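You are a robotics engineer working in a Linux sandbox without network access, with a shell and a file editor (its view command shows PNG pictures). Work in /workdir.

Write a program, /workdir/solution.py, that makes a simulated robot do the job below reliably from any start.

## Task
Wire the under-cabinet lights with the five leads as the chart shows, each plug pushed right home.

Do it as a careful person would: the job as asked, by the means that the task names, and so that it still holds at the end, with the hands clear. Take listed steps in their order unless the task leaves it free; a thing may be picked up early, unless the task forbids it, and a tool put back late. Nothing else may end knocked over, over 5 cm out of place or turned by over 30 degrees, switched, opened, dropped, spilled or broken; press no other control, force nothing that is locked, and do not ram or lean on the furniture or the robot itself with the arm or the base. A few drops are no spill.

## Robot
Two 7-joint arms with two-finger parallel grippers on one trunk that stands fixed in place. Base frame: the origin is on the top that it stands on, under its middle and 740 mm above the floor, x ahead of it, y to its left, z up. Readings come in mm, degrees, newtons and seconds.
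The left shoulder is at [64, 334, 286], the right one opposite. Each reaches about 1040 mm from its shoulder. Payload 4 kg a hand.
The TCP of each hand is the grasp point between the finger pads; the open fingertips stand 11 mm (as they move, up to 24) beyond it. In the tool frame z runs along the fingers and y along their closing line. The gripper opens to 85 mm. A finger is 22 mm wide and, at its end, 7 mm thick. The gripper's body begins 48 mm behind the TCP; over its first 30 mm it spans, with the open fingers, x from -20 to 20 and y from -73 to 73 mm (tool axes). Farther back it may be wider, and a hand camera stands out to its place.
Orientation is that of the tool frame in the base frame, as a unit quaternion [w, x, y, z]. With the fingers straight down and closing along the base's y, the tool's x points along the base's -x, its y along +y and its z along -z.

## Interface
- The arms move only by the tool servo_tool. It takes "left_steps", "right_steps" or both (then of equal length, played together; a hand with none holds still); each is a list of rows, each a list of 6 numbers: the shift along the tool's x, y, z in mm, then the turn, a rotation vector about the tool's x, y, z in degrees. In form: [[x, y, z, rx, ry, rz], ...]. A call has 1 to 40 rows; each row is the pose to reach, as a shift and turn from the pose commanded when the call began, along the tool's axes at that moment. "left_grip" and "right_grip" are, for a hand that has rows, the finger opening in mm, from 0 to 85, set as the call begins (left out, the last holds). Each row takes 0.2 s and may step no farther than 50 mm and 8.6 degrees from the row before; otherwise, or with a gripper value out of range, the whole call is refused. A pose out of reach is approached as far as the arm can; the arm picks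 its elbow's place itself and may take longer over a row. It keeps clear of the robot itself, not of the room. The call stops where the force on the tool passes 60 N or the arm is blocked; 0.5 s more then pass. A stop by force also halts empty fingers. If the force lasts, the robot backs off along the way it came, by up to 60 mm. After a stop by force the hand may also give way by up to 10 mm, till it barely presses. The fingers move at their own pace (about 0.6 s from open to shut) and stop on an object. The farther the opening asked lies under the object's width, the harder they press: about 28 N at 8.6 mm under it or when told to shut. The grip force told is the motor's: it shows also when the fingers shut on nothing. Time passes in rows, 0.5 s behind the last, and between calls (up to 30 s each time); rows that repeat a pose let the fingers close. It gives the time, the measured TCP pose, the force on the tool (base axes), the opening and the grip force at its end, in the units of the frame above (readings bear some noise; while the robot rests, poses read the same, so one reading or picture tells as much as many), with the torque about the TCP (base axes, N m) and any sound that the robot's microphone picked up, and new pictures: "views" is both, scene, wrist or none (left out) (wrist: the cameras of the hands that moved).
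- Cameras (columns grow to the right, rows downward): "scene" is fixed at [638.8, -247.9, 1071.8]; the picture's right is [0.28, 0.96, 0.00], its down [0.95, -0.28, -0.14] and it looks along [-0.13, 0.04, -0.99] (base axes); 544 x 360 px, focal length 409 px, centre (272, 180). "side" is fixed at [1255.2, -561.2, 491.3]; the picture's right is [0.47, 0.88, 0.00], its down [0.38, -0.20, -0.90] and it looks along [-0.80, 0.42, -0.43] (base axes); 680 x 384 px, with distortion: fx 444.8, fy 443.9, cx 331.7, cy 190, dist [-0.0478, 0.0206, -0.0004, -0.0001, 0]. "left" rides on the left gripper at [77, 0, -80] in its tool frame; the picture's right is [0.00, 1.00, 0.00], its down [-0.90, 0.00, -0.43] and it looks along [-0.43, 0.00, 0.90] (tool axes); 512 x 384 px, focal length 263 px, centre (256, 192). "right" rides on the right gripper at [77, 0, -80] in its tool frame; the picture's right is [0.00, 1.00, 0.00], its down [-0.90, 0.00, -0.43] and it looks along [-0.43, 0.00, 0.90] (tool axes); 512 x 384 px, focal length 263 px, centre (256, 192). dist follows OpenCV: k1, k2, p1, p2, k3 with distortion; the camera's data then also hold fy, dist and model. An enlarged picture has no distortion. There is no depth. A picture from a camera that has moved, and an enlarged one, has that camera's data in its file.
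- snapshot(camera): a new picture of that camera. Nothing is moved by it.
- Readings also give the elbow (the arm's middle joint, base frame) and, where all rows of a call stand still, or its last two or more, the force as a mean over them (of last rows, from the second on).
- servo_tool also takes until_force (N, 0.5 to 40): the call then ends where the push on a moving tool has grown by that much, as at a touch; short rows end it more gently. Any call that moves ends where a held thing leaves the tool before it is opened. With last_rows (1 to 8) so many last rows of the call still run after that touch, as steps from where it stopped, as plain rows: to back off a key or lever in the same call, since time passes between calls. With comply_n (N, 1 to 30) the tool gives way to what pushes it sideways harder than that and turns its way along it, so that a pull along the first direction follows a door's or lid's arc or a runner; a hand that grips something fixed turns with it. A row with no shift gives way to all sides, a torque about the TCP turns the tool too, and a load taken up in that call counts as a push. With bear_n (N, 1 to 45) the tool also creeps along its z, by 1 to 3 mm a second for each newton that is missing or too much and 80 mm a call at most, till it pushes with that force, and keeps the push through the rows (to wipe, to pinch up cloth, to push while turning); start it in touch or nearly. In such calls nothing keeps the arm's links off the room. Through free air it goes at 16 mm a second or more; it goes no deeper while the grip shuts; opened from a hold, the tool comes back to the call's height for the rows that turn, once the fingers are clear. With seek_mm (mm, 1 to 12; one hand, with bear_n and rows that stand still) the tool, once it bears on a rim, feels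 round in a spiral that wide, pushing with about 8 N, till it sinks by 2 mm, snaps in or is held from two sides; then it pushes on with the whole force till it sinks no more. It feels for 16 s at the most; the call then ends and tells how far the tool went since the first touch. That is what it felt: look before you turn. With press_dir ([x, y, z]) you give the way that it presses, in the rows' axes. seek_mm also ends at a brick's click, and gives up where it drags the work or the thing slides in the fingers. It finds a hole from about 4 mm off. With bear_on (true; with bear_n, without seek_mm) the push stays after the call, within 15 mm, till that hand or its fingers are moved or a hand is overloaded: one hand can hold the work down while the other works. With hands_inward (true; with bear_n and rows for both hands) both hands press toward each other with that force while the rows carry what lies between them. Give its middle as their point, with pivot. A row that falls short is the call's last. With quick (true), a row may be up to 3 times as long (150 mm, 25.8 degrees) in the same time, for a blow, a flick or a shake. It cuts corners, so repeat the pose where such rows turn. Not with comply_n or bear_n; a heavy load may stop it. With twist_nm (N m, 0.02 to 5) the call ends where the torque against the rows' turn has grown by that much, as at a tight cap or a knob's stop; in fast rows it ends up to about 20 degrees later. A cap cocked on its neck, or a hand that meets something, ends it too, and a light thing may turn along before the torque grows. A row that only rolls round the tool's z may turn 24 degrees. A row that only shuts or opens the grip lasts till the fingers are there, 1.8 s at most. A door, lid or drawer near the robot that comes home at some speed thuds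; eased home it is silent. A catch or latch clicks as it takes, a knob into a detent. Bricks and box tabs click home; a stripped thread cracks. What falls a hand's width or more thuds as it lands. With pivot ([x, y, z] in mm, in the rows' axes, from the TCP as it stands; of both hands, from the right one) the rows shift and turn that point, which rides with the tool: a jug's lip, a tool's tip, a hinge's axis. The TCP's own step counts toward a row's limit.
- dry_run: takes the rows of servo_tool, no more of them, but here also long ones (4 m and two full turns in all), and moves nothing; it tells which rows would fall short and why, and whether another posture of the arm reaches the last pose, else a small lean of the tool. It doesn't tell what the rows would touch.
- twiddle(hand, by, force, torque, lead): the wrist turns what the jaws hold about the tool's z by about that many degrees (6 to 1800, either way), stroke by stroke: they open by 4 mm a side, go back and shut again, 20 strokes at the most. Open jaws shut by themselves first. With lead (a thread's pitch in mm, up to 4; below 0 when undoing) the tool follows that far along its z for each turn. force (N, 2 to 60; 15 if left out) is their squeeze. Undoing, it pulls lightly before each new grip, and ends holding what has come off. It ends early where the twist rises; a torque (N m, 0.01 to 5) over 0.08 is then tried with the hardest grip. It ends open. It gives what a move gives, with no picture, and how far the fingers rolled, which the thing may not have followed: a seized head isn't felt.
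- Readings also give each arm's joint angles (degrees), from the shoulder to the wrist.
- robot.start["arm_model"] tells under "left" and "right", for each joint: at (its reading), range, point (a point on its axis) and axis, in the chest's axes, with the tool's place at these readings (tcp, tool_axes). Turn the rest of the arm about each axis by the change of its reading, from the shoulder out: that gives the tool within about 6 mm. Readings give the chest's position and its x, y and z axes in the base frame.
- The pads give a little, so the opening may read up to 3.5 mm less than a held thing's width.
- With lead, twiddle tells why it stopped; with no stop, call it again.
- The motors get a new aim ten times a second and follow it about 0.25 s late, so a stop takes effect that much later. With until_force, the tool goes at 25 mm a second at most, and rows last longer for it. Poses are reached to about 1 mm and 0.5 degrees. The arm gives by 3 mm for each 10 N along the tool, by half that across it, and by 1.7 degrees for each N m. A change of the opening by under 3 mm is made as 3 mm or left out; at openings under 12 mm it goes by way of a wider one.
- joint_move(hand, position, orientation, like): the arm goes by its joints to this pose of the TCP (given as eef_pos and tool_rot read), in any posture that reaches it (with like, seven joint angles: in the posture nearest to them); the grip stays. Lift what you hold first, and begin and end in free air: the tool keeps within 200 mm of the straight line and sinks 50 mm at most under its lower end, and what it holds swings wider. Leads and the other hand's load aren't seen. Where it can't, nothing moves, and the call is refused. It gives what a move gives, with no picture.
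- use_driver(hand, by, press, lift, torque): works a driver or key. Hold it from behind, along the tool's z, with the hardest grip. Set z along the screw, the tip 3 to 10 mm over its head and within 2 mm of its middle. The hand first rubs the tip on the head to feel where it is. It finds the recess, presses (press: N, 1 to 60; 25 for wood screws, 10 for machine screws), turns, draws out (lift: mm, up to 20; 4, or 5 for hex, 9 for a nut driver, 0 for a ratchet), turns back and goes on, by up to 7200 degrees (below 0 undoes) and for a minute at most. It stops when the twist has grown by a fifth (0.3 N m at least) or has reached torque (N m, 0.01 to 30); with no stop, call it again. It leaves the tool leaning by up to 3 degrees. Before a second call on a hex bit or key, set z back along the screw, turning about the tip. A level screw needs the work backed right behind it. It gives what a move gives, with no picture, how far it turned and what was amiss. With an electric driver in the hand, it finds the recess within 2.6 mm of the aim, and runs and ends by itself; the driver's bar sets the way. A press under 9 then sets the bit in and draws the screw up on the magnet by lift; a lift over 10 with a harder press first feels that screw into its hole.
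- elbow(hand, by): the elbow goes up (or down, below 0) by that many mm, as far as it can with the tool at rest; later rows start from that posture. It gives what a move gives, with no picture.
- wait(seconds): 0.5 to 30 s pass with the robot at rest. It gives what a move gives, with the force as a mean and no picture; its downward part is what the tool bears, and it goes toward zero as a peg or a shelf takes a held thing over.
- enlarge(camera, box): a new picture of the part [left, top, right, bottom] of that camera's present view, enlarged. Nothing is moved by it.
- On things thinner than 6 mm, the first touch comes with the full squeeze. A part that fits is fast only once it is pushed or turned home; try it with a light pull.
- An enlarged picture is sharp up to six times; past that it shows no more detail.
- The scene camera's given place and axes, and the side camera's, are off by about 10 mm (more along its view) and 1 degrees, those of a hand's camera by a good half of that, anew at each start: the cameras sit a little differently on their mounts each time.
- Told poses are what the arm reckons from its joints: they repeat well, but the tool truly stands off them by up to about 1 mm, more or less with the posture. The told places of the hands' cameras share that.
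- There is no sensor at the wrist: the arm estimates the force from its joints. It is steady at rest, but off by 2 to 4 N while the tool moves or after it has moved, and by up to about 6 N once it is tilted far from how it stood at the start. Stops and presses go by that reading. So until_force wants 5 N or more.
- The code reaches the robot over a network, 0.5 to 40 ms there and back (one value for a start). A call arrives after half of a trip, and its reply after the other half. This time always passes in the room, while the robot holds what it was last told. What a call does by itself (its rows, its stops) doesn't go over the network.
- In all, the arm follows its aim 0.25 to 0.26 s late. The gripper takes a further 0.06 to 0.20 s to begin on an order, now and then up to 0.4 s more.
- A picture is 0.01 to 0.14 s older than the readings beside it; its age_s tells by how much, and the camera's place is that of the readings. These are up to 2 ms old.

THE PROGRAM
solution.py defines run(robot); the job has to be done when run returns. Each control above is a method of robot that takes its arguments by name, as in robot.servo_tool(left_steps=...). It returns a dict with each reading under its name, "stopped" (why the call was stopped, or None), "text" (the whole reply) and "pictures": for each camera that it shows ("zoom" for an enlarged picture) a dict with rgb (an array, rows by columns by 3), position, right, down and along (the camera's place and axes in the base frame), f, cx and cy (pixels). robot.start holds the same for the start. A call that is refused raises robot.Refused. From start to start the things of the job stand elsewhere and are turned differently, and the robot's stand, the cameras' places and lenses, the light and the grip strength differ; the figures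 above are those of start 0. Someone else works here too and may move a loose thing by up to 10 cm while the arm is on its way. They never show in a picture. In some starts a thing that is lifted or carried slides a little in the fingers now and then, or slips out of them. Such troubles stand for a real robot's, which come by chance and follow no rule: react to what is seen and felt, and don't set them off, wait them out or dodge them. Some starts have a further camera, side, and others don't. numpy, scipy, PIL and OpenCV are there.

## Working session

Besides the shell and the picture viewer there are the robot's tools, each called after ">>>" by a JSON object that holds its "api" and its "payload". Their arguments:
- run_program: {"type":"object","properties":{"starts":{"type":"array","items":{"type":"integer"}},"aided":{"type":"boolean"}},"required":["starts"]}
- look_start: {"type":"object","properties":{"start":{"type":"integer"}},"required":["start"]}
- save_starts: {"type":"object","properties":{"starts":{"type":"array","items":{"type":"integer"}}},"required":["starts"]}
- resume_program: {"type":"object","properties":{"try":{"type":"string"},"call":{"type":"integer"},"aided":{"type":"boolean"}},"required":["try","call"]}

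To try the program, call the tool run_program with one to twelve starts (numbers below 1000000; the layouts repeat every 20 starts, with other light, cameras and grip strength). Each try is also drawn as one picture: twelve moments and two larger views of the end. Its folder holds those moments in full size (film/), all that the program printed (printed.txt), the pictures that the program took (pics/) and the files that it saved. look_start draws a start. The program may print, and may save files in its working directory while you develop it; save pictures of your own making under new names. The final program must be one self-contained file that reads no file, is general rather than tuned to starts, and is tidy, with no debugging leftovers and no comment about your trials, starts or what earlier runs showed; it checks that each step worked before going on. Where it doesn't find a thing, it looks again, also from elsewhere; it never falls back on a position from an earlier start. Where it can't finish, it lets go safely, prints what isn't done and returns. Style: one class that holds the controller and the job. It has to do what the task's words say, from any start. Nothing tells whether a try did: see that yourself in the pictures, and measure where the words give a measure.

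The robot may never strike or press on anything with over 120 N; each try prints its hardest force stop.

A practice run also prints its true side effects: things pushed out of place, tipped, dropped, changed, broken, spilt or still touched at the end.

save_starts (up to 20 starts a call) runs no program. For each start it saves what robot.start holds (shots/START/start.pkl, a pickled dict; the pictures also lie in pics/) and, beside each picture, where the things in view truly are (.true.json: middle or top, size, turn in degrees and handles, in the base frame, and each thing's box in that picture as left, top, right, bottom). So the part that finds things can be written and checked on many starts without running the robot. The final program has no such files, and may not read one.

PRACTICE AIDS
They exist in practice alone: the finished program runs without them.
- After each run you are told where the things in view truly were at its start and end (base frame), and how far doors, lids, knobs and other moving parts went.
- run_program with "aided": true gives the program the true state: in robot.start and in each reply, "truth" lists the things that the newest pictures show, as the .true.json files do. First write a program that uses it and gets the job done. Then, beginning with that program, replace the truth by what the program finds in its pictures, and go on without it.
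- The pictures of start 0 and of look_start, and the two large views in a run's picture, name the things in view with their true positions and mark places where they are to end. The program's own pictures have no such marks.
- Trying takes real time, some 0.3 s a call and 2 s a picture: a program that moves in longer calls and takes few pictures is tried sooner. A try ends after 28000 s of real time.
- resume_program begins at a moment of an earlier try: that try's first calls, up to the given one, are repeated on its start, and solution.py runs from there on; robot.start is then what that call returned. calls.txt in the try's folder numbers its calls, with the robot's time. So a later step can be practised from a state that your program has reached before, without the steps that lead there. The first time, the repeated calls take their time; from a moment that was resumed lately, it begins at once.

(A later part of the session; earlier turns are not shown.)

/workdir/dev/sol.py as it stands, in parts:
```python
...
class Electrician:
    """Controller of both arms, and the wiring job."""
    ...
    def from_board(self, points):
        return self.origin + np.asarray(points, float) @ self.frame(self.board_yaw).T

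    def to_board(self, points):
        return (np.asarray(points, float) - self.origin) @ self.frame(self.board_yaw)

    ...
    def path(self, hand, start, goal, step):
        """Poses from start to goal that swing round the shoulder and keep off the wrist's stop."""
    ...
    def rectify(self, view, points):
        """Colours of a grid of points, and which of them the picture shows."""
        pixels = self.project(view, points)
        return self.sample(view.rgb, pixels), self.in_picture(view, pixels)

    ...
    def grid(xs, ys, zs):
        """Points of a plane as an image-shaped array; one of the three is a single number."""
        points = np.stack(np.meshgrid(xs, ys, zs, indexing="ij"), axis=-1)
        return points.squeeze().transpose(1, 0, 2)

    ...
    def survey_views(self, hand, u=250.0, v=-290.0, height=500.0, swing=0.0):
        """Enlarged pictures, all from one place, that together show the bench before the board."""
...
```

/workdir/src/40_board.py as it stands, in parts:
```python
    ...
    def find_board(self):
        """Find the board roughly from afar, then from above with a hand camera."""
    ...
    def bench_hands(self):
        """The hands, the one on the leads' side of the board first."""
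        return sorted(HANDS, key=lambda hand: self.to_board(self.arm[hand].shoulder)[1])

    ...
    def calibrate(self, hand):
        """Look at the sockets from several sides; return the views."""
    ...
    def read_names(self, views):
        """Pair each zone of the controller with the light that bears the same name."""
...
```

```bash
cd /workdir; cat src/30_cam.py src/40_board.py src/50_survey.py; cat dev/build.sh dev/x_cal.py dev/sheet.py dev/base.py
```

```text
    # ------------------------------------------------------------------ cameras

    def make_view(self, picture, hand=None):
        """A picture with its camera; a hand camera's pose is put right by its calibration."""
        axes = np.column_stack([picture["right"], picture["down"], picture["along"]])
        view = SimpleNamespace(
            rgb=picture["rgb"].astype(np.float32), f=picture["f"], hand=hand,
            centre=np.array([picture["cx"], picture["cy"]]) - 0.5, last_row=np.inf,
            told=(np.array(picture["position"], float), Rotation.from_matrix(axes).as_matrix()))
        return self.remount(view, self.mount[hand] if hand else np.zeros(6))

    @staticmethod
    def remount(view, error):
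        position, axes = view.told
        view.position = position + axes @ error[:3]
        view.axes = axes @ Rotation.from_rotvec(error[3:], degrees=True).as_matrix()
        return view

    def look(self, hand, box=None):
        """A new picture of a hand camera, or of a part of its field."""
        if box is None:
            picture = self.robot.snapshot(camera=hand)["pictures"][hand]
        else:
            picture = self.robot.enlarge(camera=hand, box=[int(b) for b in box])["pictures"]["zoom"]
        view = self.make_view(picture, hand)
        position, axes = self.measured(hand)
        reach = np.interp(self.opening(hand), (30, 60, 85), (FINGER_REACH, 20.5, 11.5))
        fingertip = position + axes @ (FINGER_HALF_WIDTH + 2, 0, reach + 1)
        view.last_row = self.project(view, fingertip)[1]
        return view

    def look_at(self, hand, point, zoom):
        """An enlarged picture round a point."""
        picture = self.robot.start["pictures"][hand]
        size = np.array(picture["rgb"].shape[1::-1])
        mounted = self.make_view(picture, hand)
        before = Rotation.from_quat(np.roll(self.robot.start[hand + "_tool_rot"], -1)).as_matrix()
        position, axes = self.measured(hand)
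        carried = self.robot.start[hand + "_eef_pos"] + before @ axes.T @ (point - position)
        part = np.round(size / zoom)
        corner = np.clip(np.round(self.project(mounted, carried) - part / 2), 0, size - part)
        return self.look(hand, [*corner, *(corner + part)])

    @staticmethod
    def project(view, points):
        local = (points - view.position) @ view.axes
        return view.centre + view.f * local[..., :2] / np.maximum(local[..., 2:], 1.0)

    @staticmethod
    def sample(image, pixels):
        """Image values at a two-dimensional array of sub-pixel places."""
        pixels = pixels.astype(np.float32)
        return cv2.remap(image, pixels[..., 0], pixels[..., 1], cv2.INTER_LINEAR,
                         borderMode=cv2.BORDER_REPLICATE)

    @staticmethod
    def in_picture(view, pixels, margin=1.0):
        """Which places lie in the picture, and not where the fingers may be."""
        rows, columns = view.rgb.shape[:2]
        return ((pixels[..., 0] >= margin) & (pixels[..., 0] <= columns - 1 - margin)
                & (pixels[..., 1] >= margin)
                & (pixels[..., 1] <= min(rows - 1, view.last_row) - margin))

    def rectify(self, view, points):
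        """Colours of a grid of points, and which of them the picture shows."""
        pixels = self.project(view, points)
        return self.sample(view.rgb, pixels), self.in_picture(view, pixels)

    @staticmethod
    def grid(xs, ys, zs):
        """Points of a plane as an image-shaped array; one of the three is a single number."""
        points = np.stack(np.meshgrid(xs, ys, zs, indexing="ij"), axis=-1)
        return points.squeeze().transpose(1, 0, 2)

    def camera_pose(self, hand, eye, heading, pitch):
        """The tool pose that puts the hand camera at eye."""
        start = self.robot.start
        before = Rotation.from_quat(np.roll(start[hand + "_tool_rot"], -1)).as_matrix()
        offset = before.T @ (start["pictures"][hand]["position"] - start[hand + "_eef_pos"])
        axes = self.tool_axes(heading, pitch)
        return eye - axes @ offset, axes

    # ------------------------------------------------------------------ the board

    def board_evidence(self, views, xs, ys):
        """Maps of wood at the board's height and of blue at the boxes' height."""
        maps = []
        for height, sign in ((BOARD_TOP, 1), (BOX_TOP, -1)):
            evidence = np.zeros((len(ys), len(xs)), np.float32)
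            for view in views:
                rgb, seen = self.rectify(view, self.grid(xs, ys, height))
                warmth = (rgb[..., 0] - rgb[..., 2]) / (rgb.sum(axis=2) + 30)
                whole = view.rgb[::4, ::4]
                neutral = np.percentile((whole[..., 0] - whole[..., 2]) / (whole.sum(2) + 30), 35)
                tint = np.clip((sign * (warmth - neutral) - 0.07) / 0.05, 0, 1)
                evidence = np.maximum(evidence, tint * seen)
            maps.append(evidence.astype(np.float32))
        return maps

    def match_board(self, views, xs, ys, yaws):
        """The board's best place among these, as (score from 0 to 1, origin, yaw)."""
        wood, blue = self.board_evidence(views, xs, ys)
        pitch = xs[1] - xs[0]
        middle = np.array([np.mean(BOARD[:2]), np.mean(BOARD[2:]), 0])
        span = np.arange(-(400 // pitch), 400 // pitch + 1) * pitch
        best = (-np.inf, None, None)
        for yaw in yaws:
            u, v, _ = np.moveaxis(self.grid(span, span, 0) @ self.frame(yaw) + middle, -1, 0)

            def inside(box, grow=0.0):
                depth = np.minimum.reduce([u - box[0], box[1] - u, v - box[2], box[3] - v])
                return np.clip((depth + grow) / pitch + 0.5, 0, 1)

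            sensor = inside(SENSOR_BOX)
            bare = inside(BOARD) - sensor - sum(inside(box) for box in OTHER_BOXES)
            for_wood = (2 * bare - inside(BOARD, 40)) / bare.sum()
            for_blue = (2 * sensor - inside(SENSOR_BOX, 20)) / sensor.sum()
            score = sum(weight * cv2.filter2D(image, -1, kernel.astype(np.float32),
                                              borderType=cv2.BORDER_CONSTANT)
                        for weight, image, kernel in ((0.7, wood, for_wood), (0.3, blue, for_blue)))
            row, column = np.unravel_index(score.argmax(), score.shape)
            if score[row, column] > best[0]:
                origin = np.array([xs[column], ys[row], 0]) - self.frame(yaw) @ middle
                best = (float(score[row, column]), origin, float(yaw))
        return best

    def locate_board(self, views):
        """Place the board from these views; tell whether it shows well enough."""
        _, origin, yaw = self.match_board(views, np.arange(-200.0, 1201, 10),
                                          np.arange(-800.0, 801, 10), range(0, 360, 4))
        x, y, _ = origin + self.frame(yaw) @ (np.mean(BOARD[:2]), np.mean(BOARD[2:]), 0)
        near = np.arange(-420.0, 421, 3)
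        score, self.origin, self.board_yaw = self.match_board(
            views, x + near, y + near, yaw + np.arange(-4, 4.1, 0.5))
        return score > 0.4

    def find_board(self):
        """Find the board roughly from afar, then from above with a hand camera."""
        pictures = self.robot.start["pictures"]
        if not self.locate_board([self.make_view(pictures[name]) for name in ("scene", *HANDS)]):
            views = []
            for hand in HANDS:
                shoulder = self.arm[hand].shoulder
                spot = shoulder + 330 * self.level(0) + UP * (430 - shoulder[2])
                self.travel(hand, (spot, self.tool_axes(-60 * np.sign(shoulder[1]))))
                views.append(self.look(hand))
            views.append(self.make_view(self.robot.snapshot(camera="scene")["pictures"]["scene"]))
            if not self.locate_board(views):
                raise Setback("the board is not to be seen")
        rough = self.origin, self.board_yaw
        hand = self.bench_hands()[0]
        self.take_turn(hand)
        for u, height in ((245, 430), (180, 360), (300, 480)):
            eye = self.from_board((u, -50, height))
            pose = self.within_reach(hand, self.camera_pose(hand, eye, self.inward, 8), eye)
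            if pose:
                self.travel(hand, pose, grip=OPEN)
                if self.locate_board([self.look(hand)]):
                    return
                self.origin, self.board_yaw = rough
        raise Setback("the board does not show from above")

    def bench_hands(self):
        """The hands, the one on the leads' side of the board first."""
        return sorted(HANDS, key=lambda hand: self.to_board(self.arm[hand].shoulder)[1])

    def dark_spots(self, view):
        """Pixels and strengths of the round dark spots on the boxes' front."""
        us, zs = np.arange(-45, 530, 0.5), np.arange(10, 58, 0.5)
        points = self.from_board(self.grid(us, 0, zs))
        rgb, seen = self.rectify(view, points)
        light = np.log(rgb.mean(axis=2) + 8)
        soft = cv2.GaussianBlur(light, (0, 0), 1.8)
        ring = [np.roll(soft, np.round(12 * self.level(a)[:2]).astype(int), (0, 1))
                for a in range(0, 360, 30)]
        contrast = np.min(ring, axis=0) - cv2.GaussianBlur(light, (0, 0), 2.5)
        contrast *= cv2.erode(seen.astype(np.uint8), np.ones((25, 25), np.uint8), borderValue=0)
        peaks = (contrast > 0.15) & (contrast >= cv2.dilate(contrast, np.ones((13, 13), np.uint8)))
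        spots = []
        for row, column in zip(*np.nonzero(peaks)):
            window = np.s_[row - 10:row + 11, column - 10:column + 11]
            weight = np.clip(soft[row, column] + 0.7 * contrast[row, column] - soft[window], 0, None)
            if weight.sum() > 0:
                centre = np.tensordot(weight, points[window], 2) / weight.sum()
                spots.append((*self.project(view, centre), min(contrast[row, column], 0.6)))
        return np.array(spots).reshape(-1, 3)

    def on_plane(self, view, pixels, height):
        """Where the rays of these pixels meet a level plane."""
        flat = (np.atleast_2d(pixels) - view.centre) / view.f
        rays = np.column_stack([flat, np.ones(len(flat))]) @ view.axes.T
        return view.position + rays * ((height - view.position[2]) / rays[:, 2:])

    def see_sockets(self, view):
        """Match the dark spots to the row of sockets: {socket: pixel}."""
        spots = self.dark_spots(view)
        if len(spots) < 3:
            return {}
        places = self.to_board(self.on_plane(view, spots[:, :2], SOCKET_Z))[:, :2]
        best, found = 0.0, {}
        for slope, place, u in itertools.product(np.arange(-0.04, 0.041, 0.01), places, SOCKET_U):
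            if np.hypot(place[0] - u, place[1]) > 22:
                continue
            row = place + np.outer(SOCKET_U - u, (1, slope))
            gaps = np.linalg.norm(row[:, None] - places, axis=2)
            nearest, gap = gaps.argmin(axis=1), gaps.min(axis=1)
            score = np.sum(spots[nearest, 2] * np.exp(-(gap / 4) ** 2))
            if score > best:
                best = score
                found = {k: spots[nearest[k], :2] for k in range(len(row)) if gap[k] < 4.5}
        return found if len(found) >= 3 else {}

    def adjust(self, hand, sightings):
        """Fit the camera's mount, the board and its sockets to all sightings of one hand."""
        def sockets(x):
            nominal = np.column_stack([SOCKET_U, 0 * SOCKET_U, SOCKET_Z + 0 * SOCKET_U])
            return (nominal + x[9:].reshape(-1, 3)) @ self.frame(x[8]).T + (x[6], x[7], 0)

        def errors(x):
            places = sockets(x)
            seen = [(self.project(self.remount(view, x[:6]), places[list(found)])
                     - np.array(list(found.values()))).ravel() / 0.25 for view, found in sightings]
            return np.concatenate([*seen, x[:3] / 4, x[3:6] / 0.7, x[9:] / 0.35])

        guess = np.r_[self.mount[hand], self.origin[:2], self.board_yaw, np.zeros(30)]
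        fit = least_squares(errors, least_squares(errors, guess).x, loss="soft_l1")
        self.mount[hand], self.sockets[hand] = fit.x[:6], sockets(fit.x)
        self.origin, self.board_yaw = np.array([*fit.x[6:8], 0.0]), fit.x[8]
        return 0.25 * np.median(np.abs(errors(fit.x)[:-36]))

    def calibrate(self, hand):
        """Look at the sockets from several sides; return the views."""
        self.take_turn(hand)
        shots = ((250, 0, 52, 160), (425, 0, 48, 165), (340, -28, 36, 200), (150, 28, 38, 190),
                 (60, -12, 52, 160), (100, 20, 45, 150), (200, -25, 45, 170), (400, 20, 42, 190))
        sightings, error = [], np.inf
        for u, swing, slant, distance in shots:
            target = self.from_board((u, 0, SOCKET_Z))
            heading = self.inward + swing
            eye = target + self.frame(heading, slant) @ (0, 0, distance)
            pose = self.within_reach(hand, self.camera_pose(hand, eye, heading, slant - 14), target, 20)
            if pose is None:
                continue
            self.travel(hand, pose, grip=OPEN, clearance=110)
            view = self.look(hand)
            found = self.see_sockets(view)
            if found:
                sightings.append((view, found))
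                error = self.adjust(hand, sightings)
            if len(sightings) >= 5 and error < 0.4:
                break
        if len(sightings) < 3 or error > 0.8:
            self.sockets.pop(hand, None)
            raise Setback(f"the {hand} camera does not make out the sockets")
        return [view for view, _ in sightings]

    def label(self, views, socket, scale=1.0, margin=0.0):
        """The ink of the name over a socket, from the view that faces it best."""
        across = np.arange(-20 - margin, 20.1 + margin, 0.4) * scale
        up = np.arange(-6 - margin, 6.1 + margin, 0.4) * scale
        points = self.from_board(self.grid(SOCKET_U[socket] + across, 0, LABEL_Z + up))
        middle = points.mean(axis=(0, 1))

        def detail(view):
            ray = middle - view.position
            shown = self.in_picture(view, self.project(view, points)).all()
            return shown * (ray @ self.level(self.inward)) / np.linalg.norm(ray) ** 3

        rgb, _ = self.rectify(max(views, key=detail), points)
        light = np.log(rgb.mean(axis=2) + 8)
        return cv2.GaussianBlur(light, (0, 0), 1.2) - cv2.GaussianBlur(light, (0, 0), sigmaX=8, sigmaY=0.1)

    def read_names(self, views):
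        """Pair each zone of the controller with the light that bears the same name."""
        def likeness(zone, light):
            name = self.label(views, zone)
            return max(cv2.matchTemplate(self.label(views, light, scale, 1.6), name,
                                         cv2.TM_CCOEFF_NORMED).max()
                       for scale in np.arange(0.76, 1.33, 0.03))

        alike = {pair: likeness(*pair) for pair in itertools.product(ZONE_SOCKETS, LIGHT_SOCKETS)}
        pairings = [list(zip(ZONE_SOCKETS, order)) for order in itertools.permutations(LIGHT_SOCKETS)]
        return max(pairings, key=lambda pairing: sum(alike[pair] for pair in pairing))

    # ------------------------------------------------------------------ the leads from above

    def survey_views(self, hand, u=250.0, v=-290.0, height=500.0, swing=0.0):
        """Enlarged pictures, all from one place, that together show the bench before the board."""
        self.take_turn(hand)
        for lower in range(0, 200, 20):
            eye = self.from_board((u, v, height - lower))
            pose = self.within_reach(hand, self.camera_pose(hand, eye, self.inward + swing, 2),
                                     self.from_board((u, v / 2, 0)), 14)
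            if pose:
                break
        else:
            raise Setback(f"the {hand} hand can't look down on the leads")
        self.travel(hand, pose, grip=OPEN)
        rows, columns = self.robot.start["pictures"][hand]["rgb"].shape[:2]
        width, depth = columns // 3 + 6, rows // 3 + 4
        return [self.look(hand, (left, top, left + width, top + depth))
                for top in (0, int(0.58 * rows) - depth)
                for left in (0, (columns - width) // 2, columns - width)]

#!/bin/bash
cd /workdir; cat src/*.py > dev/sol.py
if [ -n "$1" ]; then cat dev/sol.py dev/$1.py > solution.py; fi

import pickle
class Dbg(Electrician):
    def adjust(s,hand,sg):
        e=super().adjust(hand,sg); print(hand,len(sg),list(sg[-1][1]),'err %.2f'%e,np.round(s.mount[hand],2),np.round(s.origin,1),round(s.board_yaw,2),s.state[hand+'_joint angles']); return e
def slim(views):
    for v in views: v.rgb=v.rgb.astype(np.uint8)
    return views
def run(robot):
    E=Dbg(robot)
    E.find_board(); print(E.origin,E.board_yaw)
    a,b=E.bench_hands()
    vb=E.calibrate(b); va=E.calibrate(a)
    print(np.round(E.sockets[a]-E.sockets[b],1).T)
    print(E.read_names(va+vb))
    sv=E.survey_views(a); print(E.to_board(sv[0].position),E.state[a+'_joint angles'],E.state['time'])
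    pickle.dump(dict(origin=E.origin,yaw=E.board_yaw,mount=E.mount,sockets=E.sockets,cal=slim(va+vb),sv=slim(sv)),open('d.pkl','wb'))
import cv2,glob,sys,numpy as np
def sheet(files,out,cols=3,size=(512,384),label=True):
    ims=[]
    for x in files:
        im=cv2.resize(cv2.imread(x) if isinstance(x,str) else x,size,interpolation=cv2.INTER_AREA)
        if label and isinstance(x,str): cv2.putText(im,x.split('/')[-1][:-4],(3,14),0,0.5,(0,255,255),1)
        ims.append(im)
    while len(ims)%cols: ims.append(ims[0]*0)
    cv2.imwrite(out,np.vstack([np.hstack(ims[i:i+cols]) for i in range(0,len(ims),cols)]))
if __name__=='__main__':
    cols=int(sys.argv[1]); w=int(sys.argv[2])
    sheet(sys.argv[3:],'/workdir/v/a.png',cols,(w,w*3//4))
import numpy as np, cv2, pickle, time
from scipy.spatial.transform import Rotation as Rot

def q2R(q): return Rot.from_quat([q[1],q[2],q[3],q[0]]).as_matrix()
def rv(v): return Rot.from_rotvec(np.radians(v)).as_matrix()
def down(yaw, pitch=0, roll=0):
    R0=np.diag([-1.,1,-1])
    return rv([0,0,yaw])@rv([roll,0,0])@rv([0,-pitch,0])@R0
def extra(r): return [l for l in r['text'].split('\n') if not l.startswith(('left_','right_','chest','right joints','left joints'))]
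class Dev:
    def __init__(s,robot):
        s.r=robot; s.last=robot.start; s.cmd={h:s.pose(h) for h in ('left','right')}
    def pose(s,h): return np.array(s.last[h+'_eef_pos'],float), q2R(s.last[h+'_tool_rot'])
    def row(s,h,p,R):
        p0,R0=s.cmd[h]
        return np.r_[R0.T@(np.array(p,float)-p0),np.degrees(Rot.from_matrix(R0.T@R).as_rotvec())]
    def go(s,h,p,R=None,step=40,turn=8,grip=None,hold=0,**kw):
        if R is None: R=s.cmd[h][1]
        x=s.row(h,p,R)
        n=int(max(1,np.ceil(np.linalg.norm(x[:3])/step),np.ceil(np.linalg.norm(x[3:])/turn)))
        rows=[list(x*(i+1)/n) for i in range(n)]
        rows+= [rows[-1]]*hold
        a={h+'_steps':[[float(x) for x in r] for r in rows]}
        if grip is not None: a[h+'_grip']=grip
        s.last=s.r.servo_tool(**a,**kw)
        p1,R1=s.pose(h); s.cmd[h]=(np.array(p,float),R)
        if s.last['stopped'] or 'bear_n' in kw: s.cmd[h]=(p1,R)
        print('go',np.round(p,1),'->',p1,'ang',np.round(np.degrees(Rot.from_matrix(R1.T@R).magnitude()),2),'F',s.last[h+'_wrist_force'],'w',s.last[h+'_gripper_width'],extra(s.last))
        return s.last
    def save(s,name,r):
        pickle.dump({k:v for k,v in r.items()},open(name+'.pkl','wb'))
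def tr(r,near=None):
    for t in r.get('truth',[]):
        if 'plug' in t['name'] and (near is None or np.linalg.norm(np.array(t['centre'])-near)<40): print('   ',t['name'],t['centre'],t['yaw'],t['tilt'],t['foot_top_z'])
```

```bash
cd /workdir; ls runs runs/007_start4 runs/007_start4/pics | head -60; cat > dev/mos0.py <<'E'
import sys,pickle,numpy as np,cv2
sys.path.insert(0,'dev')
from sol import *
from types import SimpleNamespace as NS
def load(d,start):
    E=Electrician(NS(start=pickle.load(open(f'shots/{start%20}/start.pkl','rb'))))
    D=pickle.load(open(d+'/d.pkl','rb'))
    E.origin,E.board_yaw,E.mount,E.sockets=D['origin'],D['yaw'],D['mount'],D['sockets']
    for v in D['sv']+D['cal']: v.rgb=v.rgb.astype(np.float32)
    return E,D
if __name__=='__main__':
    outs=[]
    for s in (4,6,7,9):
        E,D=load(f'runs/007_start{s}',s)
        us,vs=np.arange(-170,690,1.0),np.arange(20,-360,-1.0)
        P=E.from_board(E.grid(us,vs,4))
        M=np.zeros((len(vs),len(us),3),np.float32)
        for v in D['sv']:
            rgb,seen=E.rectify(v,P); M[seen]=rgb[seen]
        outs.append(M[...,::-1].astype(np.uint8))
        print(D['sv'][0].rgb.shape,D['sv'][0].f,E.to_board(D['sv'][0].position))
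    cv2.imwrite('v/a.png',np.vstack([np.hstack(outs[:2]),np.hstack(outs[2:])]))
E
dev/build.sh; python3 dev/mos0.py
```

```text
runs:
002_start3
003_start0
004_start0
005_start0
006_start0
007_start4
007_start6
007_start7
007_start9

runs/007_start4:
calls.txt
d.pkl
film
film.png
pics
printed.txt
solution.py

runs/007_start4/pics:
000_left.json
000_left.png
000_right.json
000_right.png
000_scene.json
000_scene.png
000_side.json
000_side.png
004_right.json
004_right.png
008_left.json
008_left.png
011_left.json
011_left.png
013_left.json
013_left.png
016_left.json
016_left.png
018_left.json
018_left.png
023_right.json
023_right.png
025_right.json
025_right.png
027_right.json
027_right.png
030_right.json
030_right.png
032_right.json
032_right.png
035_zoom.json
035_zoom.png
036_zoom.json
036_zoom.png
037_zoom.json
037_zoom.png
038_zoom.json
038_zoom.png
039_zoom.json
(384, 512, 3) 763.8 [ 247.38972422 -291.49915796  497.0302511 ]
(384, 512, 3) 763.8 [ 282.5217287  -285.81892422  500.12410448]
(384, 512, 3) 763.8 [ 252.72566493 -291.08601673  498.46717548]
(384, 512, 3) 763.8 [ 254.05964126 -293.57775175  508.77611605]
```

View /workdir/v/a.png

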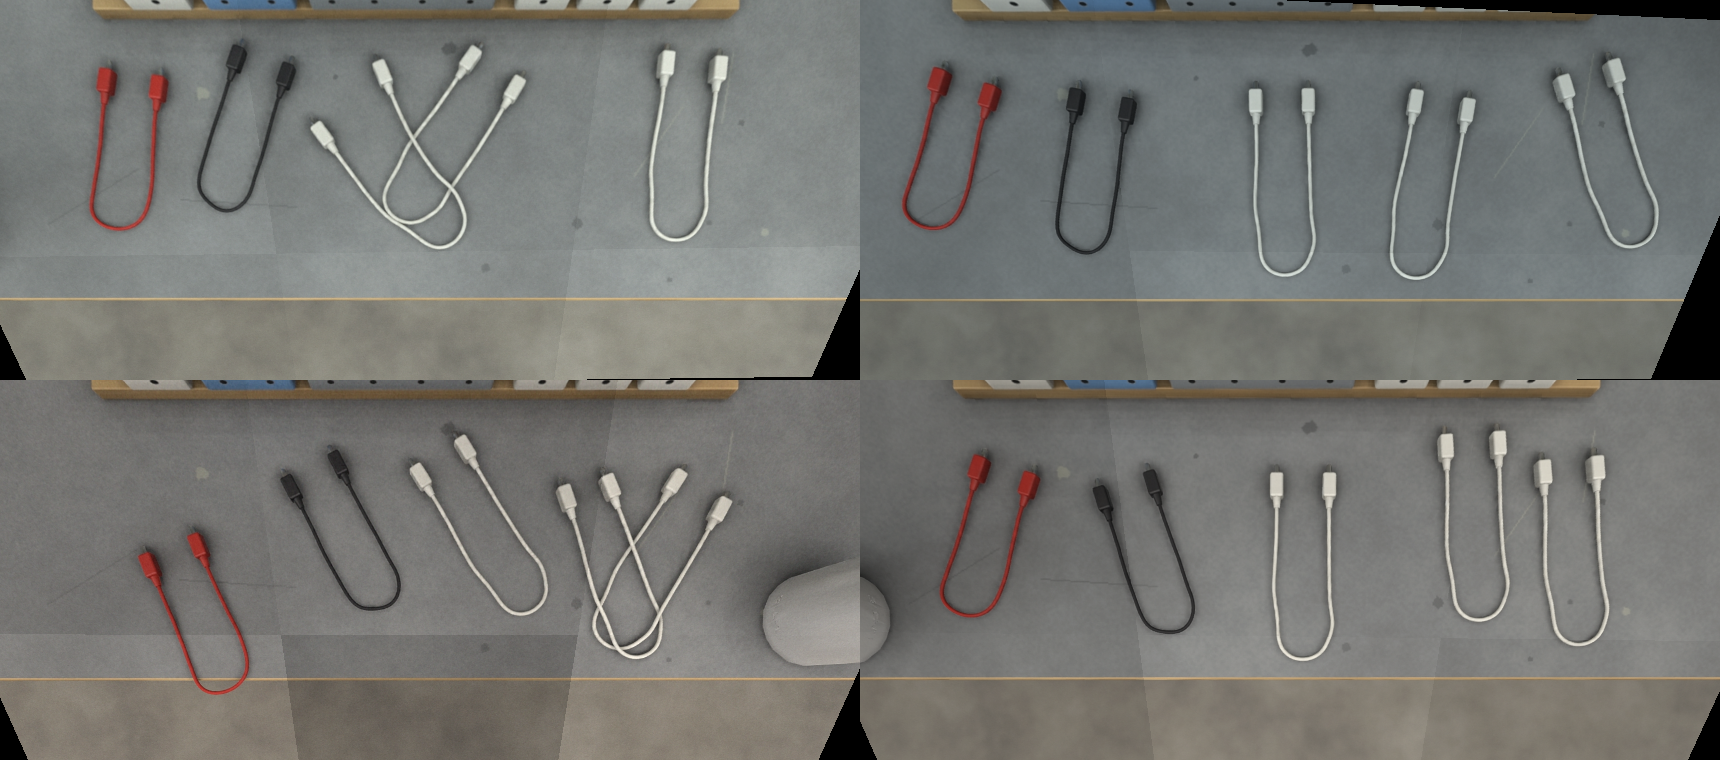

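```bash
cd /workdir; cat > dev/x_cal.py <<'E'
import pickle
def slim(views):
    for v in views: v.rgb=v.rgb.astype(np.uint8)
    return views
def run(robot):
    E=Electrician(robot)
    E.find_board()
    a,b=E.bench_hands()
    va=E.calibrate(a)
    names=E.read_names(va)
    sv=E.survey_views(a)
    r=robot.snapshot(camera=a); r2=robot.snapshot(camera='scene')
    print(names,a,round(E.state['time']))
    pickle.dump(dict(origin=E.origin,yaw=E.board_yaw,mount=E.mount,sockets=E.sockets,cal=slim(va),sv=slim(sv),truth=r.get('truth'),truth2=r2.get('truth'),scene=r2['pictures']['scene'],whole=r['pictures'][a]),open('d.pkl','wb'))
E
dev/build.sh x_cal
```

```text
(no output)
```

>>> {"api": "run_program", "payload": {"starts": [20,21,22,23,24,25,26,27,28,29], "aided": true}}

```text
start 20: the program ran to its end; ended at 24 s after 22 calls; force stops 0; side effects: none; picture: runs/008_start20/film.png
truly, at the start (base frame, mm): red lead middle [216.0, -248.0, 3.0]; red plug middle [199.0, -158.0, 7.0], turned -6.0 degrees; red plug middle [251.0, -163.0, 7.0], turned -6.0 degrees; black lead middle [395.0, -314.0, 3.0]; black plug middle [412.0, -224.0, 7.0], turned -27.0 degrees; black plug middle [458.0, -248.0, 7.0], turned -27.0 degrees; white lead middle [538.0, -254.0, 3.0]; white plug middle [562.0, -152.0, 7.0], turned -28.0 degrees; white plug middle [608.0, -177.0, 7.0], turned -28.0 degrees; white lead middle [627.0, -351.0, 3.0]; white plug middle [595.0, -252.0, 7.0], turned 3.0 degrees; white plug middle [647.0, -249.0, 7.0], turned 3.0 degrees; white lead middle [726.0, -380.0, 2.0]; white plug middle [760.0, -281.0, 7.0], turned -34.0 degrees; white plug middle [803.0, -310.0, 7.0], turned -34.0 degrees; wiring chart middle [555.0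, 297.0, 133.0], turned -3.0 degrees
truly, at the end (base frame, mm): red lead middle [216.0, -248.0, 3.0]; red plug middle [199.0, -158.0, 7.0], turned -6.0 degrees; red plug middle [251.0, -163.0, 7.0], turned -6.0 degrees; black lead middle [395.0, -314.0, 3.0]; black plug middle [412.0, -224.0, 7.0], turned -27.0 degrees; black plug middle [458.0, -248.0, 7.0], turned -27.0 degrees; white lead middle [538.0, -254.0, 3.0]; white plug middle [562.0, -152.0, 7.0], turned -28.0 degrees; white plug middle [608.0, -177.0, 7.0], turned -28.0 degrees; white lead middle [627.0, -351.0, 3.0]; white plug middle [595.0, -252.0, 7.0], turned 3.0 degrees; white plug middle [647.0, -249.0, 7.0], turned 3.0 degrees; white lead middle [726.0, -380.0, 2.0]; white plug middle [760.0, -281.0, 7.0], turned -34.0 degrees; white plug middle [803.0, -310.0, 7.0], turned -34.0 degrees; wiring chart middle [555.0, 297.0, 133.0], turned -3.0 degrees
[(4, 8), (5, 9), (6, 7)] right 24

start 21: the program ran to its end; ended at 24 s after 22 calls; force stops 0; side effects: none; picture: runs/008_start21/film.png
truly, at the start (base frame, mm): red lead middle [290.0, -267.0, 3.0]; red plug middle [237.0, -193.0, 7.0], turned 19.0 degrees; red plug middle [287.0, -176.0, 7.0], turned 19.0 degrees; black lead middle [366.0, -289.0, 3.0]; black plug middle [377.0, -198.0, 7.0], turned -23.0 degrees; black plug middle [425.0, -219.0, 7.0], turned -23.0 degrees; white lead middle [634.0, -259.0, 3.0]; white plug middle [566.0, -180.0, 7.0], turned 25.0 degrees; white plug middle [613.0, -157.0, 7.0], turned 25.0 degrees; white lead middle [666.0, -288.0, 4.0]; white plug middle [663.0, -182.0, 7.0], turned -12.0 degrees; white plug middle [714.0, -197.0, 7.0], turned -14.0 degrees;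 white lead middle [899.0, -340.0, 3.0]; white plug middle [833.0, -259.0, 7.0], turned 24.0 degrees; white plug middle [881.0, -237.0, 7.0], turned 24.0 degrees; wiring chart middle [488.0, 330.0, 133.0], turned -1.0 degrees
truly, at the end (base frame, mm): red lead middle [290.0, -267.0, 3.0]; red plug middle [237.0, -193.0, 7.0], turned 19.0 degrees; red plug middle [287.0, -176.0, 7.0], turned 19.0 degrees; black lead middle [366.0, -289.0, 3.0]; black plug middle [377.0, -198.0, 7.0], turned -23.0 degrees; black plug middle [425.0, -219.0, 7.0], turned -23.0 degrees; white lead middle [634.0, -259.0, 3.0]; white plug middle [566.0, -180.0, 7.0], turned 25.0 degrees; white plug middle [613.0, -157.0, 7.0], turned 25.0 degrees; white lead middle [666.0, -288.0, 4.0]; white plug middle [663.0, -182.0, 7.0], turned -12.0 degrees; white plug middle [714.0, -197.0, 7.0], turned -14.0 degrees; white lead middle [899.0, -340.0, 3.0]; white plug middle [833.0, -259.0, 7.0], turned 24.0 degrees; white plug middle [881.0, -237.0, 7.0], turned 24.0 degrees; wiring chart middle [488.0, 330.0, 133.0], turned -1.0 degrees
[(4, 8), (5, 9), (6, 7)] right 24

start 22: the program ran to its end; ended at 25 s after 23 calls; force stops 0; side effects: none; picture: runs/008_start22/film.png
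truly, at the start (base frame, mm): red lead middle [331.0, -333.0, 3.0]; red plug middle [272.0, -263.0, 7.0], turned 23.0 degrees; red plug middle [320.0, -242.0, 7.0], turned 23.0 degrees; black lead middle [367.0, -251.0, 3.0]; black plug middle [316.0, -175.0, 7.0], turned 17.0 degrees; black plug middle [366.0, -160.0, 7.0], turned 17.0 degrees; white lead middle [502.0, -292.0, 3.0]; white plug middle [456.0, -199.0, 7.0], turned 12.0 degrees; white plug middle [507.0, -189.0, 7.0], turned 12.0 degrees; white lead middle [628.0, -262.0, 3.0]; white plug middle [642.0, -159.0, 7.0], turned -23.0 degrees; white plug middle [690.0, -179.0, 7.0], turned -23.0 degrees; white lead middle [812.0, -341.0, 3.0]; white plug middle [794.0, -239.0, 7.0], turned -5.0 degrees; white plug middle [846.0, -243.0, 7.0], turned -5.0 degrees; wiring chart middle [563.0, 298.0, 133.0], turned -4.0 degrees
truly, at the end (base frame, mm): red lead middle [331.0, -333.0, 3.0]; red plug middle [272.0, -263.0, 7.0], turned 23.0 degrees; red plug middle [320.0, -242.0, 7.0], turned 23.0 degrees; black lead middle [367.0, -251.0, 3.0]; black plug middle [316.0, -175.0, 7.0], turned 17.0 degrees; black plug middle [366.0, -160.0, 7.0], turned 17.0 degrees; white lead middle [502.0, -292.0, 3.0]; white plug middle [456.0, -199.0, 7.0], turned 12.0 degrees; white plug middle [507.0, -189.0, 7.0], turned 12.0 degrees; white lead middle [628.0, -262.0, 3.0]; white plug middle [642.0, -159.0, 7.0], turned -23.0 degrees; white plug middle [690.0, -179.0, 7.0], turned -23.0 degrees; white lead middle [812.0, -341.0, 3.0]; white plug middle [794.0, -239.0, 7.0], turned -5.0 degrees; white plug middle [846.0, -243.0, 7.0], turned -5.0 degrees; wiring chart middle [563.0, 298.0, 133.0], turned -4.0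 degrees
[(4, 8), (5, 9), (6, 7)] right 24

start 23: the program ran to its end; ended at 25 s after 22 calls; force stops 0; side effects: none; picture: runs/008_start23/film.png
truly, at the start (base frame, mm): red lead middle [753.0, 323.0, 3.0]; red plug middle [745.0, 232.0, 7.0], turned 158.0 degrees; red plug middle [697.0, 252.0, 7.0], turned 158.0 degrees; black lead middle [532.0, 314.0, 3.0]; black plug middle [569.0, 230.0, 7.0], turned -173.0 degrees; black plug middle [518.0, 223.0, 7.0], turned -172.0 degrees; white lead middle [508.0, 254.0, 4.0]; white plug middle [523.0, 150.0, 7.0], turned 173.0 degrees; white plug middle [471.0, 157.0, 7.0], turned 173.0 degrees; white lead middle [274.0, 263.0, 3.0]; white plug middle [327.0, 177.0, 7.0], turned -157.0 degrees; white plug middle [279.0, 157.0, 7.0], turned -157.0 degrees; white lead middle [214.0, 357.0, 3.0]; white plug middle [232.0, 254.0, 7.0], turned 175.0 degrees; white plug middle [180.0, 259.0, 7.0], turned 175.0 degrees
truly, at the end (base frame, mm): red lead middle [753.0, 323.0, 3.0]; red plug middle [745.0, 232.0, 7.0], turned 158.0 degrees; red plug middle [697.0, 252.0, 7.0], turned 158.0 degrees; black lead middle [532.0, 314.0, 3.0]; black plug middle [569.0, 230.0, 7.0], turned -173.0 degrees; black plug middle [518.0, 223.0, 7.0], turned -172.0 degrees; white lead middle [508.0, 254.0, 4.0]; white plug middle [523.0, 150.0, 7.0], turned 173.0 degrees; white plug middle [471.0, 157.0, 7.0], turned 173.0 degrees; white lead middle [274.0, 263.0, 3.0]; white plug middle [327.0, 177.0, 7.0], turned -157.0 degrees; white plug middle [279.0, 157.0, 7.0], turned -157.0 degrees; white lead middle [214.0, 357.0, 3.0]; white plug middle [232.0, 254.0, 7.0], turned 175.0 degrees; white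 plug middle [180.0, 259.0, 7.0], turned 175.0 degrees
[(4, 8), (5, 9), (6, 7)] left 24

start 24: the program ran to its end; ended at 24 s after 22 calls; force stops 0; side effects: none; picture: runs/008_start24/film.png
truly, at the start (base frame, mm): red lead middle [252.0, -264.0, 3.0]; red plug middle [237.0, -174.0, 7.0], turned -8.0 degrees; red plug middle [289.0, -180.0, 7.0], turned -8.0 degrees; black lead middle [363.0, -243.0, 3.0]; black plug middle [366.0, -151.0, 7.0], turned -19.0 degrees; black plug middle [416.0, -168.0, 7.0], turned -19.0 degrees; white lead middle [540.0, -277.0, 4.0]; white plug middle [452.0, -227.0, 7.0], turned 37.0 degrees; white plug middle [512.0, -166.0, 7.0], turned 23.0 degrees; white lead middle [564.0, -250.0, 3.0]; white plug middle [598.0, -152.0, 7.0], turned -35.0 degrees; white plug middle [642.0, -181.0, 7.0], turned -31.0 degrees; white lead middle [810.0, -259.0, 3.0]; white plug middle [793.0, -157.0, 7.0], turned -6.0 degrees; white plug middle [845.0, -162.0, 7.0], turned -6.0 degrees; wiring chart middle [426.0, 310.0, 133.0], turned 6.0 degrees
truly, at the end (base frame, mm): red lead middle [252.0, -264.0, 3.0]; red plug middle [237.0, -174.0, 7.0], turned -8.0 degrees; red plug middle [289.0, -180.0, 7.0], turned -8.0 degrees; black lead middle [363.0, -243.0, 3.0]; black plug middle [366.0, -151.0, 7.0], turned -19.0 degrees; black plug middle [416.0, -168.0, 7.0], turned -19.0 degrees; white lead middle [540.0, -277.0, 4.0]; white plug middle [452.0, -227.0, 7.0], turned 37.0 degrees; white plug middle [512.0, -166.0, 7.0], turned 23.0 degrees; white lead middle [564.0, -250.0, 3.0]; white plug middle [598.0, -152.0, 7.0], turned -35.0 degrees; white plug middle [642.0, -181.0, 7.0], turned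 -31.0 degrees; white lead middle [810.0, -259.0, 3.0]; white plug middle [793.0, -157.0, 7.0], turned -6.0 degrees; white plug middle [845.0, -162.0, 7.0], turned -6.0 degrees; wiring chart middle [426.0, 310.0, 133.0], turned 6.0 degrees
[(4, 8), (5, 9), (6, 7)] right 24

start 25: the program ran to its end; ended at 26 s after 23 calls; force stops 0; side effects: none; picture: runs/008_start25/film.png
truly, at the start (base frame, mm): red lead middle [210.0, -336.0, 3.0]; red plug middle [231.0, -247.0, 7.0], turned -30.0 degrees; red plug middle [276.0, -273.0, 7.0], turned -30.0 degrees; black lead middle [353.0, -283.0, 3.0]; black plug middle [343.0, -192.0, 7.0], turned -11.0 degrees; black plug middle [394.0, -202.0, 7.0], turned -11.0 degrees; white lead middle [628.0, -279.0, 3.0]; white plug middle [571.0, -192.0, 7.0], turned 19.0 degrees; white plug middle [620.0, -175.0, 7.0], turned 19.0 degrees; white lead middle [700.0, -278.0, 3.0]; white plug middle [682.0, -176.0, 7.0], turned -5.0 degrees; white plug middle [734.0, -180.0, 7.0], turned -5.0 degrees; white lead middle [778.0, -258.0, 3.0]; white plug middle [803.0, -157.0, 7.0], turned -28.0 degrees; white plug middle [848.0, -181.0, 7.0], turned -28.0 degrees; wiring chart middle [528.0, 296.0, 133.0], turned 0.0 degrees
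truly, at the end (base frame, mm): red lead middle [210.0, -336.0, 3.0]; red plug middle [231.0, -247.0, 7.0], turned -30.0 degrees; red plug middle [276.0, -273.0, 7.0], turned -30.0 degrees; black lead middle [353.0, -283.0, 3.0]; black plug middle [343.0, -192.0, 7.0], turned -11.0 degrees; black plug middle [394.0, -202.0, 7.0], turned -11.0 degrees; white lead middle [628.0, -279.0, 3.0]; white plug middle [571.0, -192.0, 7.0], turned 19.0 degrees; white plug middle [620.0, -175.0, 7.0], turned 19.0 degrees; white lead middle [700.0, -278.0, 3.0]; white plug middle [682.0, -176.0, 7.0], turned -5.0 degrees; white plug middle [734.0, -180.0, 7.0], turned -5.0 degrees; white lead middle [778.0, -258.0, 3.0]; white plug middle [803.0, -157.0, 7.0], turned -28.0 degrees; white plug middle [848.0, -181.0, 7.0], turned -28.0 degrees; wiring chart middle [528.0, 296.0, 133.0], turned 0.0 degrees
[(4, 8), (5, 9), (6, 7)] right 25

start 26: the program ran to its end; ended at 30 s after 25 calls; force stops 0; side effects: none; picture: runs/008_start26/film.png
truly, at the start (base frame, mm): red lead middle [745.0, -302.0, 3.0]; red plug middle [680.0, -366.0, 7.0], turned 118.0 degrees; red plug middle [656.0, -320.0, 7.0], turned 118.0 degrees; black lead middle [655.0, -184.0, 3.0]; black plug middle [598.0, -256.0, 7.0], turned 125.0 degrees; black plug middle [568.0, -213.0, 7.0], turned 125.0 degrees; white lead middle [524.0, -38.0, 3.0]; white plug middle [472.0, -129.0, 7.0], turned 136.0 degrees; white plug middle [435.0, -92.0, 7.0], turned 136.0 degrees; white lead middle [427.0, 63.0, 3.0]; white plug middle [361.0, -17.0, 7.0], turned 125.0 degrees; white plug middle [331.0, 26.0, 7.0], turned 125.0 degrees; white lead middle [269.0, 179.0, 3.0];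 white plug middle [245.0, 78.0, 7.0], turned 152.0 degrees; white plug middle [199.0, 102.0, 7.0], turned 152.0 degrees
truly, at the end (base frame, mm): red lead middle [745.0, -302.0, 3.0]; red plug middle [680.0, -366.0, 7.0], turned 118.0 degrees; red plug middle [656.0, -320.0, 7.0], turned 118.0 degrees; black lead middle [655.0, -184.0, 3.0]; black plug middle [598.0, -256.0, 7.0], turned 125.0 degrees; black plug middle [568.0, -213.0, 7.0], turned 125.0 degrees; white lead middle [524.0, -38.0, 3.0]; white plug middle [472.0, -129.0, 7.0], turned 136.0 degrees; white plug middle [435.0, -92.0, 7.0], turned 136.0 degrees; white lead middle [427.0, 63.0, 3.0]; white plug middle [361.0, -17.0, 7.0], turned 125.0 degrees; white plug middle [331.0, 26.0, 7.0], turned 125.0 degrees; white lead middle [269.0, 179.0, 3.0]; white plug middle [245.0, 78.0, 7.0], turned 152.0 degrees; white plug middle [199.0, 102.0, 7.0], turned 152.0 degrees; wiring chart middle [233.0, -572.0, 133.0], turned 140.0 degrees
[(4, 8), (5, 9), (6, 7)] left 30

start 27: the program ran to its end; ended at 24 s after 22 calls; force stops 0; side effects: none; picture: runs/008_start27/film.png
truly, at the start (base frame, mm): red lead middle [662.0, 348.0, 3.0]; red plug middle [718.0, 277.0, 7.0], turned -158.0 degrees; red plug middle [670.0, 257.0, 7.0], turned -158.0 degrees; black lead middle [514.0, 266.0, 3.0]; black plug middle [578.0, 200.0, 7.0], turned -153.0 degrees; black plug middle [531.0, 176.0, 7.0], turned -153.0 degrees; white lead middle [374.0, 260.0, 3.0]; white plug middle [449.0, 189.0, 7.0], turned -148.0 degrees; white plug middle [405.0, 161.0, 7.0], turned -148.0 degrees; white lead middle [250.0, 299.0, 5.0]; white plug middle [305.0, 209.0, 7.0], turned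 -161.0 degrees; white plug middle [262.0, 199.0, 7.0], turned -158.0 degrees; white lead middle [227.0, 294.0, 4.0]; white plug middle [198.0, 194.0, 7.0], turned 148.0 degrees; white plug middle [153.0, 222.0, 7.0], turned 152.0 degrees
truly, at the end (base frame, mm): red lead middle [662.0, 348.0, 3.0]; red plug middle [718.0, 277.0, 7.0], turned -158.0 degrees; red plug middle [670.0, 257.0, 7.0], turned -158.0 degrees; black lead middle [514.0, 266.0, 3.0]; black plug middle [578.0, 200.0, 7.0], turned -153.0 degrees; black plug middle [531.0, 176.0, 7.0], turned -153.0 degrees; white lead middle [374.0, 260.0, 3.0]; white plug middle [449.0, 189.0, 7.0], turned -148.0 degrees; white plug middle [405.0, 161.0, 7.0], turned -148.0 degrees; white lead middle [250.0, 299.0, 5.0]; white plug middle [305.0, 209.0, 7.0], turned -161.0 degrees; white plug middle [262.0, 199.0, 7.0], turned -158.0 degrees; white lead middle [227.0, 294.0, 4.0]; white plug middle [198.0, 194.0, 7.0], turned 148.0 degrees; white plug middle [153.0, 222.0, 7.0], turned 152.0 degrees
[(4, 8), (5, 9), (6, 7)] left 24

start 28: the program ran to its end; ended at 25 s after 23 calls; force stops 0; side effects: none; picture: runs/008_start28/film.png
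truly, at the start (base frame, mm): red lead middle [280.0, -357.0, 3.0]; red plug middle [249.0, -271.0, 7.0], turned 3.0 degrees; red plug middle [301.0, -268.0, 7.0], turned 3.0 degrees; black lead middle [431.0, -287.0, 3.0]; black plug middle [378.0, -212.0, 7.0], turned 19.0 degrees; black plug middle [427.0, -196.0, 7.0], turned 19.0 degrees; white lead middle [579.0, -267.0, 3.0]; white plug middle [579.0, -163.0, 7.0], turned -14.0 degrees; white plug middle [629.0, -176.0, 7.0], turned -14.0 degrees; white lead middle [715.0, -274.0, 3.0]; white plug middle [719.0, -170.0, 7.0], turned -17.0 degrees; white plug middle [769.0, -186.0, 7.0], turned -17.0 degrees; white lead middle [903.0, -241.0, 3.0]; white plug middle [861.0, -146.0, 7.0], turned 10.0 degrees; white plug middle [912.0, -138.0, 7.0], turned 10.0 degrees; wiring chart middle [511.0, 313.0, 133.0], turned 4.0 degrees
truly, at the end (base frame, mm): red lead middle [280.0, -357.0, 3.0]; red plug middle [249.0, -271.0, 7.0], turned 3.0 degrees; red plug middle [301.0, -268.0, 7.0], turned 3.0 degrees; black lead middle [431.0, -287.0, 3.0]; black plug middle [378.0, -212.0, 7.0], turned 19.0 degrees; black plug middle [427.0, -196.0, 7.0], turned 19.0 degrees; white lead middle [579.0, -267.0, 3.0]; white plug middle [579.0, -163.0, 7.0], turned -14.0 degrees; white plug middle [629.0, -176.0, 7.0], turned -14.0 degrees; white lead middle [715.0, -274.0, 3.0]; white plug middle [719.0, -170.0, 7.0], turned -17.0 degrees; white plug middle [769.0, -186.0, 7.0], turned -17.0 degrees; white lead middle [903.0, -241.0, 3.0]; white plug middle [861.0, -146.0, 7.0], turned 10.0 degrees; white plug middle [912.0, -138.0, 7.0], turned 10.0 degrees; wiring chart middle [511.0, 313.0, 133.0], turned 4.0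 degrees
[(4, 8), (5, 9), (6, 7)] right 25

start 29: the program ran to its end; ended at 25 s after 23 calls; force stops 0; side effects: none; picture: runs/008_start29/film.png
truly, at the start (base frame, mm): red lead middle [197.0, -273.0, 3.0]; red plug middle [199.0, -181.0, 7.0], turned -18.0 degrees; red plug middle [249.0, -197.0, 7.0], turned -18.0 degrees; black lead middle [374.0, -288.0, 3.0]; black plug middle [323.0, -212.0, 7.0], turned 17.0 degrees; black plug middle [372.0, -196.0, 7.0], turned 17.0 degrees; white lead middle [521.0, -299.0, 3.0]; white plug middle [495.0, -198.0, 7.0], turned 0.0 degrees; white plug middle [547.0, -199.0, 7.0], turned 0.0 degrees; white lead middle [695.0, -260.0, 3.0]; white plug middle [663.0, -161.0, 7.0], turned 3.0 degrees; white plug middle [715.0, -158.0, 7.0], turned 3.0 degrees; white lead middle [794.0, -285.0, 3.0]; white plug middle [759.0, -186.0, 7.0], turned 5.0 degrees; white plug middle [811.0, -182.0, 7.0], turned 5.0 degrees; wiring chart middle [525.0, 311.0, 133.0], turned -3.0 degrees
truly, at the end (base frame, mm): red lead middle [197.0, -273.0, 3.0]; red plug middle [199.0, -181.0, 7.0], turned -18.0 degrees; red plug middle [249.0, -197.0, 7.0], turned -18.0 degrees; black lead middle [374.0, -288.0, 3.0]; black plug middle [323.0, -212.0, 7.0], turned 17.0 degrees; black plug middle [372.0, -196.0, 7.0], turned 17.0 degrees; white lead middle [521.0, -299.0, 3.0]; white plug middle [495.0, -198.0, 7.0], turned 0.0 degrees; white plug middle [547.0, -199.0, 7.0], turned 0.0 degrees; white lead middle [695.0, -260.0, 3.0]; white plug middle [663.0, -161.0, 7.0], turned 3.0 degrees; white plug middle [715.0, -158.0, 7.0], turned 3.0 degrees; white lead middle [794.0, -285.0, 3.0]; white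 plug middle [759.0, -186.0, 7.0], turned 5.0 degrees; white plug middle [811.0, -182.0, 7.0], turned 5.0 degrees; wiring chart middle [525.0, 311.0, 133.0], turned -3.0 degrees
[(4, 8), (5, 9), (6, 7)] right 25
```

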